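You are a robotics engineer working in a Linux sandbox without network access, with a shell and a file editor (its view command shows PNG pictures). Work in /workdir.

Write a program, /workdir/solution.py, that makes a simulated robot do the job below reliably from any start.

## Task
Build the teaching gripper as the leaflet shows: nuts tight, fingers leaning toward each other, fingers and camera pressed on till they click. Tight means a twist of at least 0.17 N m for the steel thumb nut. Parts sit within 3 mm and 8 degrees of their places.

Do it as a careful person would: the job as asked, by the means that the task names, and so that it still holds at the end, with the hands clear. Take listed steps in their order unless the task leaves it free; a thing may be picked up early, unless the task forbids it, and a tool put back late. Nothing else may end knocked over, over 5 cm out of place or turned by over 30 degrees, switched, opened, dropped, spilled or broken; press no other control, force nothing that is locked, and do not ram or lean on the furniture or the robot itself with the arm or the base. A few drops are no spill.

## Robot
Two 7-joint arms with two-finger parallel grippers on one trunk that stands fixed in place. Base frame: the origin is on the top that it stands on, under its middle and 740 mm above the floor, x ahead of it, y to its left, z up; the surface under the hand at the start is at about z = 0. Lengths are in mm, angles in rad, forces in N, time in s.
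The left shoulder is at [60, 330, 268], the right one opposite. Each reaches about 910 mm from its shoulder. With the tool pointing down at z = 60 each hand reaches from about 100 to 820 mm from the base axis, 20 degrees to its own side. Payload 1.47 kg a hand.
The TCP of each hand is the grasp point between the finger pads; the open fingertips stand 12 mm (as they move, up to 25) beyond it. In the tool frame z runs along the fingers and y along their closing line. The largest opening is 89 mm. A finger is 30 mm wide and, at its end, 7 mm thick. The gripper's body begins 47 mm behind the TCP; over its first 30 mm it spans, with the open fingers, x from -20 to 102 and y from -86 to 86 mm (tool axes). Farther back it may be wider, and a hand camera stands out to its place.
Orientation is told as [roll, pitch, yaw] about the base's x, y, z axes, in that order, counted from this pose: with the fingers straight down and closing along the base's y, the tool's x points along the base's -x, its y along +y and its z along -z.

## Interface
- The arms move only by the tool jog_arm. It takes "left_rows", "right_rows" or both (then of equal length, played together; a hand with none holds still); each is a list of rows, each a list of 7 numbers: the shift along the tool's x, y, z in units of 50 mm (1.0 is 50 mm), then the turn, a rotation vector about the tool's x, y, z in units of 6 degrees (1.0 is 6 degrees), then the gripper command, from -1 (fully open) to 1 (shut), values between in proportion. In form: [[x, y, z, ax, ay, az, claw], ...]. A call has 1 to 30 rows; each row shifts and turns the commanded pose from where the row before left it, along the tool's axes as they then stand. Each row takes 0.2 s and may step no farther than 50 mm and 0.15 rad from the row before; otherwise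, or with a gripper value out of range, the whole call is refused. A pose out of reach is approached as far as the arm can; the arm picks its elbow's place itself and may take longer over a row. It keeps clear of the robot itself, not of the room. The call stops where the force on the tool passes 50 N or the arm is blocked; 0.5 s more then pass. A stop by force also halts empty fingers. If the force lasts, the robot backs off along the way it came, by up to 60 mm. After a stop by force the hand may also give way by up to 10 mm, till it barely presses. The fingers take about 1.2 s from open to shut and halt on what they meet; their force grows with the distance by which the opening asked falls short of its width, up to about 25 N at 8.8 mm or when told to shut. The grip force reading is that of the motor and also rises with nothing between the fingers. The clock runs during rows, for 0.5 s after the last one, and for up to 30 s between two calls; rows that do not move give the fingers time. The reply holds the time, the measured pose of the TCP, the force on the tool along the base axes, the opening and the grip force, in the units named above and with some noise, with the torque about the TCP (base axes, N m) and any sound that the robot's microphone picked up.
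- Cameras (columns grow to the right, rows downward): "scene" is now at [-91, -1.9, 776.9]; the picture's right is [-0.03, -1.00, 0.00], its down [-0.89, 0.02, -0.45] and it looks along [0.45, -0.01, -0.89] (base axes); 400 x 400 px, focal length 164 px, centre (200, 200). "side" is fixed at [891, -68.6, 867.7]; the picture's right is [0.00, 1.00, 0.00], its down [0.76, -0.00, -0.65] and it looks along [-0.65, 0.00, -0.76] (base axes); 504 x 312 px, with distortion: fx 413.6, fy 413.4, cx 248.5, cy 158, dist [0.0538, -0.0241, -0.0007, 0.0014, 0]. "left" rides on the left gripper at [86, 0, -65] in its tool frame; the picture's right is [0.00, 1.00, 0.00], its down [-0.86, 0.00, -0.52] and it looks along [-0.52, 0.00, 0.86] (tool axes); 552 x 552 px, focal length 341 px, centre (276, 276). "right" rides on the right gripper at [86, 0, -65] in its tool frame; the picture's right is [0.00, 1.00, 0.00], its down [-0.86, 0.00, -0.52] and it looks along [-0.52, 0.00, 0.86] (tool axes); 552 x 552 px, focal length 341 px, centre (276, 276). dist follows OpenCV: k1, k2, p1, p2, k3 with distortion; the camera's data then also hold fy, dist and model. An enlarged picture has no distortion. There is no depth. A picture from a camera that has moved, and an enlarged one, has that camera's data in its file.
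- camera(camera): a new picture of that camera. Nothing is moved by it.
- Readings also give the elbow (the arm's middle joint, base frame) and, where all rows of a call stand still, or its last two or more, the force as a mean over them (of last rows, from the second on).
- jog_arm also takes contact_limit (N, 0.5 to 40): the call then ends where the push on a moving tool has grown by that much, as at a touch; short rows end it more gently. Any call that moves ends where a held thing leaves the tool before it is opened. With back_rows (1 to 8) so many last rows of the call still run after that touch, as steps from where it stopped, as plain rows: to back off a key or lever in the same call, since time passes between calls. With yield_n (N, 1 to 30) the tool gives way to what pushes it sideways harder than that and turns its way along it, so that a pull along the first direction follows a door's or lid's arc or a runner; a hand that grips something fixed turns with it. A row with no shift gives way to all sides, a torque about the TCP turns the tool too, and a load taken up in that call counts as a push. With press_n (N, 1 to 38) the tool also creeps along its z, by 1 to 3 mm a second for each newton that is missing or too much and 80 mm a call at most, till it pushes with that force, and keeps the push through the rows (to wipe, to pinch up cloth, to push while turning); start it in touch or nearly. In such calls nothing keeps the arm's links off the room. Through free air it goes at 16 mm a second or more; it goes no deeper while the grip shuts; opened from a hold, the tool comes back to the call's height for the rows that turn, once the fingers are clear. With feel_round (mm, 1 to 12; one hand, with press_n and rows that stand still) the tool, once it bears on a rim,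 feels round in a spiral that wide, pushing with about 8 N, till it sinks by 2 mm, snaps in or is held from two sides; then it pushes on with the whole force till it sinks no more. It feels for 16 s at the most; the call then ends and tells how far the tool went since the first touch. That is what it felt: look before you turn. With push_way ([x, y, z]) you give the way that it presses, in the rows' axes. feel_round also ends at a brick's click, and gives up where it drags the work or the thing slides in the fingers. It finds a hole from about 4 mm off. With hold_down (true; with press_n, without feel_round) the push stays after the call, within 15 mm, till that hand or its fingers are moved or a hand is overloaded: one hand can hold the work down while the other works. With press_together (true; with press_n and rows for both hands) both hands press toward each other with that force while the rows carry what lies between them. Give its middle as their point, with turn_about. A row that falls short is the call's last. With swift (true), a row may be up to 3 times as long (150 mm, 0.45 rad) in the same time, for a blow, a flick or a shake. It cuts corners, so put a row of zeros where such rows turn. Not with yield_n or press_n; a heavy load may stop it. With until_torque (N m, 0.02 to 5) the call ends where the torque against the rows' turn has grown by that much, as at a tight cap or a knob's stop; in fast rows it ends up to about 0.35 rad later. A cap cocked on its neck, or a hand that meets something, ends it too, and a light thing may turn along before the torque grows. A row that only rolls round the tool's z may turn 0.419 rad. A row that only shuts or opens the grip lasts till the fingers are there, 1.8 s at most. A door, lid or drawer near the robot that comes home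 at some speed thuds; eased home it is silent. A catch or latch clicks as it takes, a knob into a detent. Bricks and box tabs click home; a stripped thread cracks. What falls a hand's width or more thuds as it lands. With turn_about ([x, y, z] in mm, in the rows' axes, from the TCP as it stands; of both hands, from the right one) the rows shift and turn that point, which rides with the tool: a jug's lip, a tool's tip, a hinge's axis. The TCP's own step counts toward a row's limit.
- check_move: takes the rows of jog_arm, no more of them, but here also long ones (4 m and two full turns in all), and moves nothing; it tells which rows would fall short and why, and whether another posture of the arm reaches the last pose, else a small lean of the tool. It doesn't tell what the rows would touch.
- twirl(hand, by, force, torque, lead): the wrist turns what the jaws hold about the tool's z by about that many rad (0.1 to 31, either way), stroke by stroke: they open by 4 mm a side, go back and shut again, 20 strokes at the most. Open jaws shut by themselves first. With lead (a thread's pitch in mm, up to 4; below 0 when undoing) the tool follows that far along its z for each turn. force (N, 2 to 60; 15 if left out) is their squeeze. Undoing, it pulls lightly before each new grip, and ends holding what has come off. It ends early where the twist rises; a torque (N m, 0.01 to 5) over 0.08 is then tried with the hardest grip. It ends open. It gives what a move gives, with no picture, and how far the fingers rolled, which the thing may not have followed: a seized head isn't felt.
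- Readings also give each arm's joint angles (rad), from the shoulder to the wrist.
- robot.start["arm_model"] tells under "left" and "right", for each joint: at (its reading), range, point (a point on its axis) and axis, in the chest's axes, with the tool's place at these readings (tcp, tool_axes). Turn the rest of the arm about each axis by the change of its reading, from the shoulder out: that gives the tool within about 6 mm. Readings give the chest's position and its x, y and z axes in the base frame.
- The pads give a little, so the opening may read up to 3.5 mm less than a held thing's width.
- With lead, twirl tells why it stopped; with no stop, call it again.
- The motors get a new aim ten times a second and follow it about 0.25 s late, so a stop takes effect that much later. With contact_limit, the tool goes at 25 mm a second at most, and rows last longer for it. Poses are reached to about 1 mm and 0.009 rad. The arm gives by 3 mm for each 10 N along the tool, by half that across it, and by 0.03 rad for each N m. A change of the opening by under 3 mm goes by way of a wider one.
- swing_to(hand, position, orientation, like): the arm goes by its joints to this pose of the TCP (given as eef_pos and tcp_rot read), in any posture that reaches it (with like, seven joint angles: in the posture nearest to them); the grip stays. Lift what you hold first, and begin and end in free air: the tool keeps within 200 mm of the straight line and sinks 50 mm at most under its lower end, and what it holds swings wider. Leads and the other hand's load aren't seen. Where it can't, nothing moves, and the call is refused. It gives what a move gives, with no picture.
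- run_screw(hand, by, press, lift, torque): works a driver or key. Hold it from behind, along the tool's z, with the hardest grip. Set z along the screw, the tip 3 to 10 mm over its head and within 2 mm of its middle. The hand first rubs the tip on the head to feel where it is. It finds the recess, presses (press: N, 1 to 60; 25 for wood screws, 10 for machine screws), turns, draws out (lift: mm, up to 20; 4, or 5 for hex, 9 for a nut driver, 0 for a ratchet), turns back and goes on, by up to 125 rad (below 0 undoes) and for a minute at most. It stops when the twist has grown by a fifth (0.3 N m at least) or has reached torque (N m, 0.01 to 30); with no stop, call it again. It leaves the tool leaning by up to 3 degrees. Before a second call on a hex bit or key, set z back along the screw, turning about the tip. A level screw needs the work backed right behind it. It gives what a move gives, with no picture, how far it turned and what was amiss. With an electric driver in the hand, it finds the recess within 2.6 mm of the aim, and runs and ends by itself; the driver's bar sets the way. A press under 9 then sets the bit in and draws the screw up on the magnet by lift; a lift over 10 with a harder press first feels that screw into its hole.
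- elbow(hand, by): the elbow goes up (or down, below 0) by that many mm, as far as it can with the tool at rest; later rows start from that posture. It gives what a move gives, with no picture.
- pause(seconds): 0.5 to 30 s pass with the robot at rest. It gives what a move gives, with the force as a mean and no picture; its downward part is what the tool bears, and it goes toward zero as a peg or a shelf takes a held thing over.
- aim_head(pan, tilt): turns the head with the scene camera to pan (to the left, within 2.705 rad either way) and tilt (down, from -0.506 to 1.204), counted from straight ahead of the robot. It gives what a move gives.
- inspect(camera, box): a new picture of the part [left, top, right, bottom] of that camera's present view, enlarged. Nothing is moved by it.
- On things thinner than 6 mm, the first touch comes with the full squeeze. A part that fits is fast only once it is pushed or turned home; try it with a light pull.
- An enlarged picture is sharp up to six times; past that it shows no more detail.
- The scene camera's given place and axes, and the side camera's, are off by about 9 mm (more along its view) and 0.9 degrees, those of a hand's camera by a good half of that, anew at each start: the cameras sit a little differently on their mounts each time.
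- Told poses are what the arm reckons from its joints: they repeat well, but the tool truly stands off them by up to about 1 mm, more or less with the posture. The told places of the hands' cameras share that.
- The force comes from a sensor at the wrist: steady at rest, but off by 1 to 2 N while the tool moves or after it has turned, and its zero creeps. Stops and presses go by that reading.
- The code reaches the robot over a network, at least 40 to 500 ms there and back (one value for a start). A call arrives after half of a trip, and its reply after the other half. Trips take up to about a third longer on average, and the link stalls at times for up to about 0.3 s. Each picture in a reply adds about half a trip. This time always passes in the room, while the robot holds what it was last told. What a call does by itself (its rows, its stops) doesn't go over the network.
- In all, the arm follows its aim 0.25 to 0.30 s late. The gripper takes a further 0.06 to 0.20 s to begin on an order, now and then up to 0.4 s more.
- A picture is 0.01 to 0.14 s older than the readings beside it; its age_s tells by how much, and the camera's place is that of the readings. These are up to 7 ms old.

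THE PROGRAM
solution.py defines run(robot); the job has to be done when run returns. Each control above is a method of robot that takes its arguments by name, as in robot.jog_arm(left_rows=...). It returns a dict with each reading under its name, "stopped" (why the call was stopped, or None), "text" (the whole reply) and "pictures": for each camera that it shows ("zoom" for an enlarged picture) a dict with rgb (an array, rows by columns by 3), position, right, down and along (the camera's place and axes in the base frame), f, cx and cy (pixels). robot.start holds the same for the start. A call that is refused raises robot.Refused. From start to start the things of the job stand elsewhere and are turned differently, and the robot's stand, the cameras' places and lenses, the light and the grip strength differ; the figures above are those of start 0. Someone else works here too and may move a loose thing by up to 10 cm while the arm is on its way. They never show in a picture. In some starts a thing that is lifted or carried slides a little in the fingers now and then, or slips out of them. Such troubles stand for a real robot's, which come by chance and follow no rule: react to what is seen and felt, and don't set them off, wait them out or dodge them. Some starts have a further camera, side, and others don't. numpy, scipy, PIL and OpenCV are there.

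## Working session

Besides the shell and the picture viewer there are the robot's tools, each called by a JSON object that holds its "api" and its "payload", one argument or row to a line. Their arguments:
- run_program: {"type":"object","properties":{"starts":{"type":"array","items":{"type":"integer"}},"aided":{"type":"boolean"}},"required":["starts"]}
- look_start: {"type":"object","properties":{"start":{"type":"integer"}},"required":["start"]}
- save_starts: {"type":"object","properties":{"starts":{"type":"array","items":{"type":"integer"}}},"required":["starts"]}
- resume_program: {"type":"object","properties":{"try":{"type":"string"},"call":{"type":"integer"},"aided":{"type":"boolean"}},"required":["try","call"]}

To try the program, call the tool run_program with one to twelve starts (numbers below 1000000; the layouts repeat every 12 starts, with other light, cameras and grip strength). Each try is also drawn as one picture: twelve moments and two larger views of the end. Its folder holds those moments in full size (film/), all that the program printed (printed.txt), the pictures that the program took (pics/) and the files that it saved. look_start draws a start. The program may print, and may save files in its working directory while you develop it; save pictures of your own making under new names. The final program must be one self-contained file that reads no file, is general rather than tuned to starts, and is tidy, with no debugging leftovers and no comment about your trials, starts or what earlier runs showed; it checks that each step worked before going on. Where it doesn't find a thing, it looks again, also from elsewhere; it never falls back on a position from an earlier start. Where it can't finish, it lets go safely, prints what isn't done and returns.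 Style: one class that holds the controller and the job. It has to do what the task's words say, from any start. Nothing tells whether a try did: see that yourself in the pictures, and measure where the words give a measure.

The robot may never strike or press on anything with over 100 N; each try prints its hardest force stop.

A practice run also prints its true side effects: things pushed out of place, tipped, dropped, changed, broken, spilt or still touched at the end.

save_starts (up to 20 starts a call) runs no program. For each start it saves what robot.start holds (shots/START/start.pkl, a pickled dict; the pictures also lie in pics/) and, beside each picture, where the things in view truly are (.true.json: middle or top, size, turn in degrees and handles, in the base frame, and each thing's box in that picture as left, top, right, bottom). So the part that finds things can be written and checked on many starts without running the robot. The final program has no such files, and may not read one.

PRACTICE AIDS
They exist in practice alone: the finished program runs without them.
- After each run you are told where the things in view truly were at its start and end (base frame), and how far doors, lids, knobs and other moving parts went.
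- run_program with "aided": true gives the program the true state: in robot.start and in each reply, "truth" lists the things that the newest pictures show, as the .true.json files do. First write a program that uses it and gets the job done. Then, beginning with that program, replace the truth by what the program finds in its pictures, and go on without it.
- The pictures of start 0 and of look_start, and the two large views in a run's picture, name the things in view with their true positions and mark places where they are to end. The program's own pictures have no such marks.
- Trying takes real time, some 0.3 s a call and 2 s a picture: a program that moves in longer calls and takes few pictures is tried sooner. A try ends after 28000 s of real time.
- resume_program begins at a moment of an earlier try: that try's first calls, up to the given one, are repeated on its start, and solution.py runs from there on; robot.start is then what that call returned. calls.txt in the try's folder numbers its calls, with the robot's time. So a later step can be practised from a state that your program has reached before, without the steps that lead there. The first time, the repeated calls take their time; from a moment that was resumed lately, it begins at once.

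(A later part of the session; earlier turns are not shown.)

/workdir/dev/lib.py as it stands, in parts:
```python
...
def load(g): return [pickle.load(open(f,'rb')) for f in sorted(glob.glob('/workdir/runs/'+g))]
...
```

```bash
cd /workdir/dev; cat p4_arm.py; cat p5_plan.py
```

```text
# ---------------------------------------------------------------- the arms' kinematics

# barred lists the poses of the hand that the arm turned out not to reach.
Arm = namedtuple("Arm", "axes points tool limits barred")


def joint_motions(axes, points, angles):
    """For rows of joint angles, the rigid motion of each link: an array of rows x joints x 4 x 4."""
    angles = np.atleast_2d(angles)
    motion, out = np.tile(np.eye(4), (len(angles), 1, 1)), []
    for axis, point, angle in zip(axes, points, angles.T):
        turn = np.tile(np.eye(4), (len(angles), 1, 1))
        turn[:, :3, :3] = Rotation.from_rotvec(angle[:, None] * axis).as_matrix()
        turn[:, :3, 3] = point - turn[:, :3, :3] @ point
        motion = motion @ turn
        out.append(motion)
    return np.stack(out, 1)


def make_arm(model, chest):
    """The arm with all joints at zero, in the base frame."""
    axes, points = unit(np.array(model["axis"])) @ chest[:3, :3].T, apply(chest, model["point"])
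    tool = pose(*model["tcp"])
    tool[:3, :3] = Rotation.from_matrix(np.array(model["tool_axes"]).T).as_matrix()
    back = joint_motions(axes, points, -np.array(model["at"]))[0]
    return Arm(np.einsum("nij,nj->ni", back[:, :3, :3], axes), np.array([apply(*both) for both in zip(back, points)]),
               back[6] @ chest @ tool, np.array(model["range"]), [])


def angle_about(axis, a, b):
    return np.arctan2((np.cross(a, b) * axis).sum(-1), (a * b).sum(-1))


def postures(arm, tool, margin=0.1):
    """All joint angles, in steps of the last joint, that put the tool at this pose."""
    def frames(first, second):
        third = unit(np.cross(first, second))
        return np.stack([first, np.cross(third, first), third], -1)

    shoulder, wrist = arm.points[0], np.r_[arm.points[4], 1]
    q = np.zeros((2 * 119, 7))
    q[:, 6] = np.tile(np.linspace(*(arm.limits[6] + [margin, -margin]), 119), 2)
    last = tool @ inverse(arm.tool) @ joint_motions(arm.axes[6:], arm.points[6:], -q[:, 6:])[:, 0]
    span, hinge = (last @ wrist)[:, :3] - shoulder, last[:, :3, :3] @ arm.axes[5]
    bends = np.linspace(3.3, 0.42, 200)
    spans = (joint_motions(arm.axes[3:4], arm.points[3:4], bends[:, None])[:, 0] @ wrist)[:, :3] - shoulder
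    q[:, 3] = np.interp(np.linalg.norm(span, axis=1), np.linalg.norm(spans, axis=1), bends)
    bent = joint_motions(arm.axes[3:4], arm.points[3:4], q[:, 3:4])[:, 0]
    span0, forearm0, span = unit((bent @ wrist)[:, :3] - shoulder), bent[:, :3, :3] @ arm.axes[4], unit(span)
    aside = unit(np.cross(hinge, span))
    ahead = np.cross(aside, hinge)
    cosine = (forearm0 * span0).sum(1) / (ahead * span).sum(1)
    sine = np.sqrt(np.maximum(1 - cosine ** 2, 0)) * np.repeat([1, -1], 119)
    forearm = ahead * cosine[:, None] + aside * sine[:, None]
    upper = frames(span, forearm) @ frames(span0, forearm0).transpose(0, 2, 1)
    valid = (np.abs(cosine) < 1) & (q[:, 3] > 0.55)
    out = []
    for side in (1, -1):
        second = side * unit(np.cross(arm.axes[0], upper @ arm.axes[2]))
        q[:, 0] = angle_about(arm.axes[0], arm.axes[1], second)
        q[:, 1] = angle_about(second, arm.axes[2], upper @ arm.axes[2])
        q[:, 2] = angle_about(upper @ arm.axes[2], second, upper @ arm.axes[1])
        q[:, 4] = angle_about(forearm, upper @ arm.axes[5], hinge)
        q[:, 5] = angle_about(hinge, forearm * np.sign(arm.axes[4] @ arm.axes[6]), last[:, :3, :3] @ arm.axes[6])
        out.append(q[valid & (joint_room(arm, q) > margin - 1e-9).all(1)])
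    return np.vstack(out)


def body_room(arm, q):
    """For each posture, how far the hand and forearm keep from their shoulder, the head's pole and the other arm."""
    motions = joint_motions(arm.axes, arm.points, q)
    elbow, wrist = ((motions[:, 3] @ np.r_[arm.points[i], 1])[:, :3] for i in (3, 4))
    camera, palm, flange = ((motions[:, 6] @ arm.tool @ [x, 0, z, 1])[:, :3] for x, z in ((40, -80), (0, -120), (0, -235)))
    balls = np.array([camera, palm, flange, wrist, 0.7 * wrist + 0.3 * elbow, 0.4 * wrist + 0.6 * elbow])
    other = balls - arm.points[0] * [1, -1, 1]
    other[..., 2] = np.minimum(other[..., 2], 0)
    rooms = [np.linalg.norm(balls[2:] - arm.points[0], axis=2) - 124, np.linalg.norm(balls[2:, :, :2], axis=2) - 87,
             np.linalg.norm(other, axis=2) - 200]
    return np.vstack(rooms).min(0)


def column_room(arm, T, opening):
    """How much nearer the robot would let the fingertips, links and camera come to the foot of either arm."""
    jaws = [[0, side * (opening / 2 + out), z] for out, z in ((4, -25), (31, 60)) for side in (1, -1)]
    x, y, z = apply(T, jaws + [[-78, 0, 65]]).T
    return (np.hypot(x - arm.points[0, 0], abs(y) - abs(arm.points[0, 1])) - np.minimum(78 + 0.75 * z, 98)).min()


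def joint_room(arm, q):
    """How far the joints are from their ends; the elbow's fold is left to body_room."""
    return np.minimum(q - arm.limits[:, 0], arm.limits[:, 1] + np.eye(7)[3] - q)


def posture_costs(arm, q):
    """How awkward each posture is: twisted out of the arm's plane, near a joint's end or stretched."""
    return (0.7 * q[:, 2] ** 2 + 0.4 * q[:, 4] ** 2 + 0.08 * q[:, 0] ** 2 + 0.03 * q[:, 6] ** 2
            + 8 * (np.maximum(0.5 - joint_room(arm, q), 0) ** 2).sum(1) + 3 * np.maximum(1.6 - q[:, 3], 0) ** 2)


def best_posture(arm, T, near=None):
    """The easiest posture for a pose of the hand, or the one nearest to given angles, and its cost."""
    q = postures(arm, T @ DOWN)
    room = body_room(arm, q) if len(q) else np.zeros(0)
    q, room = q[room > 0], room[room > 0]
    if not len(q):
        return None, np.inf
    costs = posture_costs(arm, q)
    best = (costs if near is None else ((q - near) ** 2).sum(1)).argmin()
    return q[best], costs[best] + max(1.5 - room[best] / 40, 0) ** 2 + sum(likeness(T, other) for other in arm.barred)


def likeness(A, B):
    """How alike two poses of the hand are in the wrist's place, in the hand's place and in its turn."""
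    wrist, hand = apply(A, 300 * UP) - apply(B, 300 * UP), difference(A, B) / np.repeat([70, 1], 3)
    return 2.5 * np.exp(-wrist @ wrist / 60 ** 2) + 1.5 * np.exp(-hand @ hand)


def reaching_cost(arm, T):
    """How awkward it is to reach a pose and, with a leaning hand, to draw back from it."""
    poses = [T, raised(T @ pose(z=75), 50)] if tilt_of(T) > 25 * DEG else [T]
    return max(best_posture(arm, each)[1] for each in poses)


def twirling_cost(arm, T):
    """How badly a pose suits strokes of the last joint."""
    q, cost = best_posture(arm, T)
    return cost if q is None else cost + (q[6] - 0.4) ** 2


def hand_poses(arm, q):
    return joint_motions(arm.axes, arm.points, q)[:, 6] @ arm.tool @ DOWN


def joint_slopes(arm, q):
    """The step that the hand takes for each rad of each joint, as six rows by seven columns."""
    still, *turned = hand_poses(arm, q + 1e-4 * np.eye(8, 7, -1))
    return np.transpose([difference(T, still) for T in turned]) / 1e-4


# ---------------------------------------------------------------- planning grasps

# A grip is a pair of opposite faces: the turns of the hand that close on them, their distance,
# their middle, their half width and half height, and how much worse than the best grip it is.
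Grip = namedtuple("Grip", "turns width middle half cost")
Grasp = namedtuple("Grasp", "pose width opening cost")
Plan = namedtuple("Plan", "cost hand grasp pick place")

ALONG_X = [pose(yaw=np.pi / 2), pose(yaw=-np.pi / 2)]
ALONG_Y = [pose(), pose(yaw=np.pi)]
ALONG_Z = [pose(roll=np.pi / 2), pose(roll=-np.pi / 2)]
GRIPS = {
    "pinion": [Grip(ALONG_Y[:1], 39.2, (0, 0, 6), (4.5, 4.5), 0)],
    "rack": [Grip(ALONG_Y, 16, (0, 0, 17), (8, 8), 0), Grip(ALONG_X, 16, (0, 0, 20), (8, 5), 0.6),
             Grip(ALONG_X, 18.9, (-24.55, 45, 6), (10, 4), 3)],
    "spacer": [Grip(ALONG_Y[:1], 16, (0, 0, 6.5), (1.5, 6.5), 0)],
    "cover": [Grip(ALONG_X[:1], 80, (0, 0, 2.5), (14, 2.5), 0)],
    "nut": [Grip(ALONG_Y[:1], 24.4, (0, 0, 10), (2, 5.5), 0)],
    "finger": [Grip(ALONG_X, 22, (0, 0, 12), (11, 7), 0), Grip(ALONG_X, 20, (0, 7, 36), (7, 12), 0.8),
               Grip(ALONG_Y, 24, (0, 0, 10), (10, 9), 1), Grip(ALONG_Z, 68, (0, 10, 34), (6, 3), 1)],
    "tip": [Grip(ALONG_Y[:1], 17, (0, 0, 14), (10, 9), 0), Grip(ALONG_X[:1], 23, (0, 0, 14), (8, 9), 0.2)],
    "camera": [Grip(ALONG_X[:1], 24, (0, 0, 12), (14, 9), 0), Grip(ALONG_Y[:1], 42, (0, 0, 12), (11, 9), 0.2)],
}


def skin_of(bodies, around=None, reach=0.0):
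    points = np.vstack([apply(T, shape.skin) for shape, T in bodies])
    return points if around is None else points[np.linalg.norm(points[:, :2] - around[:2], axis=1) < reach + points[:, 2]]


def hand_clearance(T, opening, points):
    """The room that the hand leaves to the table and the points; its coarser parts need more."""
    jaws, links = hand_bodies(T, opening)
    room = min(26, 2 * lowest(*jaws) - 2, lowest(*links) - 4, lowest(HAND_CAMERA, T) - 4)
    for body, margin in ((jaws, 0), (links, 2), ((HAND_CAMERA, T), 4)):
        if room > -1:
            room = min(room, distance([body], points, max(room, 0) + margin) - margin)
    return room


@functools.lru_cache(maxsize=None)
def grasps_of(kind):
    """The ways to hold a part, best first, as poses of the hand in the part's frame."""
    grasps = []
    for grip in GRIPS[kind]:
        face = np.array(list(itertools.product(np.linspace(-1, 1, 7), [0], np.linspace(-1, 1, 9))))
        face *= grip.half[0], 0, grip.half[1]
        for pitch, aside, depth in itertools.product(np.r_[-180:180:15, -22, 22], (0, 4, -4, 8, -8, 12, -12),
                                                     (1, 2.4, 4, 7, 10)):
            T = pose(pitch=pitch * DEG) @ pose(aside, 0, -depth)
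            x, _, z = apply(inverse(T), face).T
            share = ((np.abs(x) < 14.1) & (z > 1.9)).mean()
            cost = grip.cost + 3 * (1 - share) ** 2 + 0.06 * abs(aside) + 0.03 * (10 - depth)
            grasps += [Grasp(pose(*grip.middle) @ turn @ T @ pose(z=fingertip(grip.width)), grip.width,
                             min(grip.width + slack, WIDEST), cost + extra)
                       for turn in grip.turns for slack, extra in ((10, 0), (5, 0.7)) if share > 0.3]
    return sorted(grasps, key=lambda grasp: grasp.cost)


def hold_finder(arm, kind, poses, bodies):
    """A function that gives the cheapest way for the arm to hold a part at one of the poses with a given grasp."""
    stances = np.vstack([T @ symmetries(kind) for T in poses])
    points, awkward = skin_of(bodies, stances[0, :3, 3], 110), {}

    def best_hold(grasp, limit):
        holds, best = stances @ grasp.pose, (np.inf, None)
        key = grasp.pose[:3, :3].tobytes()
        if key not in awkward:
            fitting = np.flatnonzero((holds[:, 2, 2] > np.cos(70 * DEG)) & (np.abs(holds[:, 2, 1]) < 0.85))
            awkward[key] = sorted(
                (1.5 * tilt_of(holds[i]) + 4 * abs(holds[i, 2, 1]) + reaching_cost(arm, holds[i])
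                 + 2 * share_hidden((SHAPES[kind], stances[i]), apply(holds[i], [-86, 0, 100]), bodies), i)
                for i in fitting)
        for cost, i in awkward[key]:
            if cost >= limit:
                break
            room = min(hand_clearance(holds[i], grasp.opening, points), column_room(arm, holds[i], grasp.opening))
            cost += 0.2 * max(5 - room, 0) ** 2 + 0.02 * max(15 - room, 0)
            if room > 0.6 and cost < limit and distance(hand_bodies(holds[i], grasp.width)[:1], points) > 0.6:
                limit, best = cost - 0.1, (cost, holds[i])
        return best

    return best_hold


def plan_move(arms, kind, start, goals, bodies, limit):
    """The cheapest way for one of the arms to take a part from its pose to one of the goals, or None."""
    finders = {hand: [hold_finder(arm, kind, poses, bodies) for poses in ([start], goals)] for hand, arm in arms.items()}
    plan = None
    for grasp, (hand, (at_start, at_goal)) in itertools.product(grasps_of(kind), finders.items()):
        cost = grasp.cost + np.linalg.norm(start[:2, 3] - arms[hand].points[0, :2]) / 400
        pick_cost, pick = at_start(grasp, limit - cost)
        if pick is None:
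            continue
        place_cost, place = at_goal(grasp, limit - cost - pick_cost)
        if place is not None and distance(hand_bodies(grasp.pose, grasp.width + 3), SHAPES[kind].skin) > 0:
            plan = Plan(cost + pick_cost + place_cost, hand, grasp, pick, place)
            limit = plan.cost - 0.3
    return plan


def handy_poses(arm, kind, spot, stance, bodies):
    """The poses, just over a spot, from which to put a part down: if it lies, with room to lean over its ends."""
    poses = [pose(*spot, 9, a * DEG) @ stance for a in range(0, 360, 45)]
    if stance[2, 2] > 0.99:
        return poses[:1 + int(PARTS[kind].symmetry / (46 * DEG))]
    points = skin_of(bodies)

    def leaning_cost(way):
        lean = pose(*spot, 40, np.arctan2(way[1], way[0]), 55 * DEG)
        return reaching_cost(arm, lean) + 0.2 * max(15 - hand_clearance(lean, 35, points), 0)

    return sorted(poses, key=lambda T: leaning_cost(T[:3, 2]) + 0.5 * min(leaning_cost(-T[:3, 2]), 5))[:2]


def pinch_point(shape, T, width):
    """The middle of the patch where the pads touch a part that has this pose in the hand."""
    points = apply(T, shape.skin)
    between = points[(np.abs(points[:, 0]) < 15) & (np.abs(points[:, 2] + fingertip(width) - 18) < 20)]
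    return between[np.abs(between[:, 1]) > np.abs(between[:, 1]).max() - 1].mean(0) if len(between) else points.mean(0)


def way_out(body, T, width, points):
    """The level shift that frees a grasped part from under or beside other things, and the lift that follows it."""
    shape, stance = body
    lift = 60 * (T[:3, 2] if lowest(*body) < 25 and tilt_of(T) < 35 * DEG else UP)

    def room(shift):
        slide = [pose(*(shift * share + 2 * UP)) for share in (0.3, 0.6, 1)]
        rise = [pose(*(shift + 2 * UP + lift * share)) for share in np.linspace(0, 1, 13)]
        return min([distance([(shape, step @ stance)], points) for step in rise]
                   + [distance([(shape, step @ stance)], points) + 2 for step in slide]
                   + [hand_clearance(step @ T, width, points) + 2 for step in slide + rise[::3]])

    best = np.zeros(3)
    for length in (4, 8, 14, 22, 35) if lowest(*body) < 25 else ():
        if room(best) > 2.5:
            break
        best = max([best, *circle(length, 0, count=12)], key=room)
    return best, lift
```

```bash
cd /workdir/dev; cat ../runs/019_start63/truth.txt | tail -30 | cut -c1-250; ls ../runs/019_start63 | grep -v fit_ | tr '\n' ' '; grep -n "112.0" ../runs/019_start63/log.txt | head; python - <<'E'
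import pickle,glob
import numpy as np
for f in sorted(glob.glob('/workdir/shots/*/start.pkl'))[:6]:
    s=pickle.load(open(f,'rb')); print(f, s['chest position'], s['arm_model']['right']['point'][0])
E
```

```text
854 [('brass pinion', [330.0, 0.0, 51.0], 143.0, 0), ('toothed rack', [317.0, -14.0, 65.0], -90.0, 0), ('toothed rack', [343.0, 15.0, 65.0], 90.0, 0), ('spacer', [303.0, -93.0, 51.0], 19.0, 0), ('spacer', [358.0, 93.0, 51.0], -113.0, 0), ('spacer', [
855 [('brass pinion', [330.0, 0.0, 51.0], 143.0, 0), ('toothed rack', [317.0, -14.0, 65.0], -90.0, 0), ('toothed rack', [343.0, 15.0, 65.0], 90.0, 0), ('spacer', [303.0, -93.0, 51.0], 19.0, 0), ('spacer', [358.0, 93.0, 51.0], -113.0, 0), ('spacer', [
856 [('brass pinion', [330.0, 0.0, 51.0], 143.0, 0), ('toothed rack', [317.0, -14.0, 65.0], -90.0, 0), ('toothed rack', [343.0, 15.0, 65.0], 90.0, 0), ('spacer', [303.0, -93.0, 51.0], 19.0, 0), ('spacer', [358.0, 93.0, 51.0], -113.0, 0), ('spacer', [
857 [('brass pinion', [330.0, 0.0, 51.0], 143.0, 0), ('toothed rack', [317.0, -14.0, 65.0], -90.0, 0), ('toothed rack', [343.0, 15.0, 65.0], 90.0, 0), ('spacer', [303.0, -93.0, 51.0], 19.0, 0), ('spacer', [358.0, 93.0, 51.0], -113.0, 0), ('spacer', [
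859 [('brass pinion', [330.0, 0.0, 51.0], 143.0, 0), ('toothed rack', [317.0, -14.0, 65.0], -90.0, 0), ('toothed rack', [343.0, 15.0, 65.0], 90.0, 0), ('spacer', [303.0, -93.0, 51.0], 19.0, 0), ('spacer', [358.0, 93.0, 51.0], -113.0, 0), ('spacer', [
860 [('brass pinion', [330.0, 0.0, 51.0], 143.0, 0), ('toothed rack', [317.0, -14.0, 65.0], -90.0, 0), ('toothed rack', [343.0, 15.0, 65.0], 90.0, 0), ('spacer', [303.0, -93.0, 51.0], 19.0, 0), ('spacer', [358.0, 93.0, 51.0], -113.0, 0), ('spacer', [
861 [('brass pinion', [330.0, 0.0, 51.0], 143.0, 0), ('toothed rack', [317.0, -14.0, 65.0], -90.0, 0), ('toothed rack', [343.0, 15.0, 65.0], 90.0, 0), ('spacer', [303.0, -93.0, 51.0], 19.0, 0), ('spacer', [358.0, 93.0, 51.0], -113.0, 0), ('spacer', [
863 [('brass pinion', [330.0, 0.0, 51.0], 143.0, 0), ('toothed rack', [317.0, -14.0, 65.0], -90.0, 0), ('toothed rack', [343.0, 15.0, 65.0], 90.0, 0), ('spacer', [303.0, -93.0, 51.0], 19.0, 0), ('spacer', [358.0, 93.0, 51.0], -113.0, 0), ('spacer', [
864 [('brass pinion', [330.0, 0.0, 51.0], 143.0, 0), ('toothed rack', [317.0, -14.0, 65.0], -90.0, 0), ('toothed rack', [343.0, 15.0, 65.0], 90.0, 0), ('spacer', [303.0, -93.0, 51.0], 19.0, 0), ('spacer', [358.0, 93.0, 51.0], -113.0, 0), ('spacer', [
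865 [('brass pinion', [330.0, 0.0, 51.0], 143.0, 0), ('toothed rack', [317.0, -14.0, 65.0], -90.0, 0), ('toothed rack', [343.0, 15.0, 65.0], 90.0, 0), ('spacer', [303.0, -93.0, 51.0], 19.0, 0), ('spacer', [358.0, 93.0, 51.0], -113.0, 0), ('spacer', [
866 [('brass pinion', [330.0, 0.0, 51.0], 143.0, 0), ('toothed rack', [317.0, -14.0, 65.0], -90.0, 0), ('toothed rack', [343.0, 15.0, 65.0], 90.0, 0), ('spacer', [303.0, -93.0, 51.0], 19.0, 0), ('spacer', [358.0, 93.0, 51.0], -113.0, 0), ('spacer', [
868 [('brass pinion', [330.0, 0.0, 51.0], 143.0, 0), ('toothed rack', [317.0, -14.0, 65.0], -90.0, 0), ('toothed rack', [343.0, 15.0, 65.0], 90.0, 0), ('spacer', [303.0, -93.0, 51.0], 19.0, 0), ('spacer', [358.0, 93.0, 51.0], -113.0, 0), ('spacer', [
869 [('brass pinion', [330.0, 0.0, 51.0], 143.0, 0), ('toothed rack', [317.0, -14.0, 65.0], -90.0, 0), ('toothed rack', [343.0, 15.0, 65.0], 90.0, 0), ('spacer', [303.0, -93.0, 51.0], 19.0, 0), ('spacer', [358.0, 93.0, 51.0], -113.0, 0), ('spacer', [
870 [('brass pinion', [330.0, 0.0, 51.0], 143.0, 0), ('toothed rack', [317.0, -14.0, 65.0], -90.0, 0), ('toothed rack', [343.0, 15.0, 65.0], 90.0, 0), ('spacer', [303.0, -93.0, 51.0], 19.0, 0), ('spacer', [358.0, 93.0, 51.0], -113.0, 0), ('spacer', [
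871 [('brass pinion', [330.0, 0.0, 51.0], 143.0, 0), ('toothed rack', [317.0, -14.0, 65.0], -90.0, 0), ('toothed rack', [343.0, 15.0, 65.0], 90.0, 0), ('spacer', [303.0, -93.0, 51.0], 19.0, 0), ('spacer', [358.0, 93.0, 51.0], -113.0, 0), ('spacer', [
872 [('brass pinion', [330.0, 0.0, 51.0], 143.0, 0), ('toothed rack', [317.0, -14.0, 65.0], -90.0, 0), ('toothed rack', [343.0, 15.0, 65.0], 90.0, 0), ('spacer', [303.0, -93.0, 51.0], 19.0, 0), ('spacer', [358.0, 93.0, 51.0], -113.0, 0), ('spacer', [
873 [('brass pinion', [330.0, 0.0, 51.0], 143.0, 0), ('toothed rack', [317.0, -14.0, 65.0], -90.0, 0), ('toothed rack', [343.0, 15.0, 65.0], 90.0, 0), ('spacer', [303.0, -93.0, 51.0], 19.0, 0), ('spacer', [358.0, 93.0, 51.0], -113.0, 0), ('spacer', [
875 [('brass pinion', [330.0, 0.0, 51.0], 143.0, 0), ('toothed rack', [317.0, -14.0, 65.0], -90.0, 0), ('toothed rack', [343.0, 15.0, 65.0], 90.0, 0), ('spacer', [303.0, -93.0, 51.0], 19.0, 0), ('spacer', [358.0, 93.0, 51.0], -113.0, 0), ('spacer', [
876 [('brass pinion', [330.0, 0.0, 51.0], 143.0, 0), ('toothed rack', [317.0, -14.0, 65.0], -90.0, 0), ('toothed rack', [343.0, 15.0, 65.0], 90.0, 0), ('spacer', [303.0, -93.0, 51.0], 19.0, 0), ('spacer', [358.0, 93.0, 51.0], -113.0, 0), ('spacer', [
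877 [('brass pinion', [330.0, 0.0, 51.0], 143.0, 0), ('toothed rack', [317.0, -14.0, 65.0], -90.0, 0), ('toothed rack', [343.0, 15.0, 65.0], 90.0, 0), ('spacer', [303.0, -93.0, 51.0], 19.0, 0), ('spacer', [358.0, 93.0, 51.0], -113.0, 0), ('spacer', [
879 [('brass pinion', [330.0, 0.0, 51.0], 143.0, 0), ('toothed rack', [317.0, -14.0, 65.0], -90.0, 0), ('toothed rack', [343.0, 15.0, 65.0], 90.0, 0), ('spacer', [303.0, -93.0, 51.0], 19.0, 0), ('spacer', [358.0, 93.0, 51.0], -113.0, 0), ('spacer', [
880 [('brass pinion', [330.0, 0.0, 51.0], 143.0, 0), ('toothed rack', [317.0, -14.0, 65.0], -90.0, 0), ('toothed rack', [343.0, 15.0, 65.0], 90.0, 0), ('spacer', [303.0, -93.0, 51.0], 19.0, 0), ('spacer', [358.0, 93.0, 51.0], -113.0, 0), ('spacer', [
881 [('brass pinion', [330.0, 0.0, 51.0], 143.0, 0), ('toothed rack', [317.0, -14.0, 65.0], -90.0, 0), ('toothed rack', [343.0, 15.0, 65.0], 90.0, 0), ('spacer', [303.0, -93.0, 51.0], 19.0, 0), ('spacer', [358.0, 93.0, 51.0], -113.0, 0), ('spacer', [
882 [('brass pinion', [330.0, 0.0, 51.0], 143.0, 0), ('toothed rack', [317.0, -14.0, 65.0], -90.0, 0), ('toothed rack', [343.0, 15.0, 65.0], 90.0, 0), ('spacer', [303.0, -93.0, 51.0], 19.0, 0), ('spacer', [358.0, 93.0, 51.0], -113.0, 0), ('spacer', [
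884 [('brass pinion', [330.0, 0.0, 51.0], 143.0, 0), ('toothed rack', [317.0, -14.0, 65.0], -90.0, 0), ('toothed rack', [343.0, 15.0, 65.0], 90.0, 0), ('spacer', [303.0, -93.0, 51.0], 19.0, 0), ('spacer', [358.0, 93.0, 51.0], -113.0, 0), ('spacer', [
885 [('brass pinion', [330.0, 0.0, 51.0], 143.0, 0), ('toothed rack', [317.0, -14.0, 65.0], -90.0, 0), ('toothed rack', [343.0, 15.0, 65.0], 90.0, 0), ('spacer', [303.0, -93.0, 51.0], 19.0, 0), ('spacer', [358.0, 93.0, 51.0], -113.0, 0), ('spacer', [
886 [('brass pinion', [330.0, 0.0, 51.0], 143.0, 0), ('toothed rack', [317.0, -14.0, 65.0], -90.0, 0), ('toothed rack', [343.0, 15.0, 65.0], 90.0, 0), ('spacer', [303.0, -93.0, 51.0], 19.0, 0), ('spacer', [358.0, 93.0, 51.0], -113.0, 0), ('spacer', [
888 [('brass pinion', [330.0, 0.0, 51.0], 143.0, 0), ('toothed rack', [317.0, -14.0, 65.0], -90.0, 0), ('toothed rack', [343.0, 15.0, 65.0], 90.0, 0), ('spacer', [303.0, -93.0, 51.0], 19.0, 0), ('spacer', [358.0, 93.0, 51.0], -113.0, 0), ('spacer', [
889 [('brass pinion', [330.0, 0.0, 51.0], 143.0, 0), ('toothed rack', [317.0, -14.0, 65.0], -90.0, 0), ('toothed rack', [343.0, 15.0, 65.0], 90.0, 0), ('spacer', [303.0, -93.0, 51.0], 19.0, 0), ('spacer', [358.0, 93.0, 51.0], -113.0, 0), ('spacer', [
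890 [('brass pinion', [330.0, 0.0, 51.0], 143.0, 0), ('toothed rack', [317.0, -14.0, 65.0], -90.0, 0), ('toothed rack', [343.0, 15.0, 65.0], 90.0, 0), ('spacer', [303.0, -93.0, 51.0], 19.0, 0), ('spacer', [358.0, 93.0, 51.0], -113.0, 0), ('spacer', [
calls.txt film film.png log.txt pics printed.txt solution.py state_0070.pkl state_0098.pkl state_0126.pkl state_0154.pkl state_0179.pkl state_0209.pkl state_0239.pkl state_0269.pkl state_0299.pkl state_0309.pkl state_0513.pkl state_0547.pkl state_0585.pkl state_0736.pkl truth.txt /workdir/shots/0/start.pkl [0.1, -0.1, 267.9] [60.0, -330.0, 0.0]
/workdir/shots/1/start.pkl [-0.0, 0.2, 267.8] [60.0, -330.0, 0.0]
/workdir/shots/10/start.pkl [-0.2, 0.1, 268.0] [60.0, -330.0, 0.0]
/workdir/shots/11/start.pkl [-0.0, -0.0, 267.9] [60.0, -330.0, 0.0]
/workdir/shots/2/start.pkl [0.1, -0.0, 268.0] [60.0, -330.0, 0.0]
/workdir/shots/3/start.pkl [0.2, 0.0, 267.9] [60.0, -330.0, 0.0]
```

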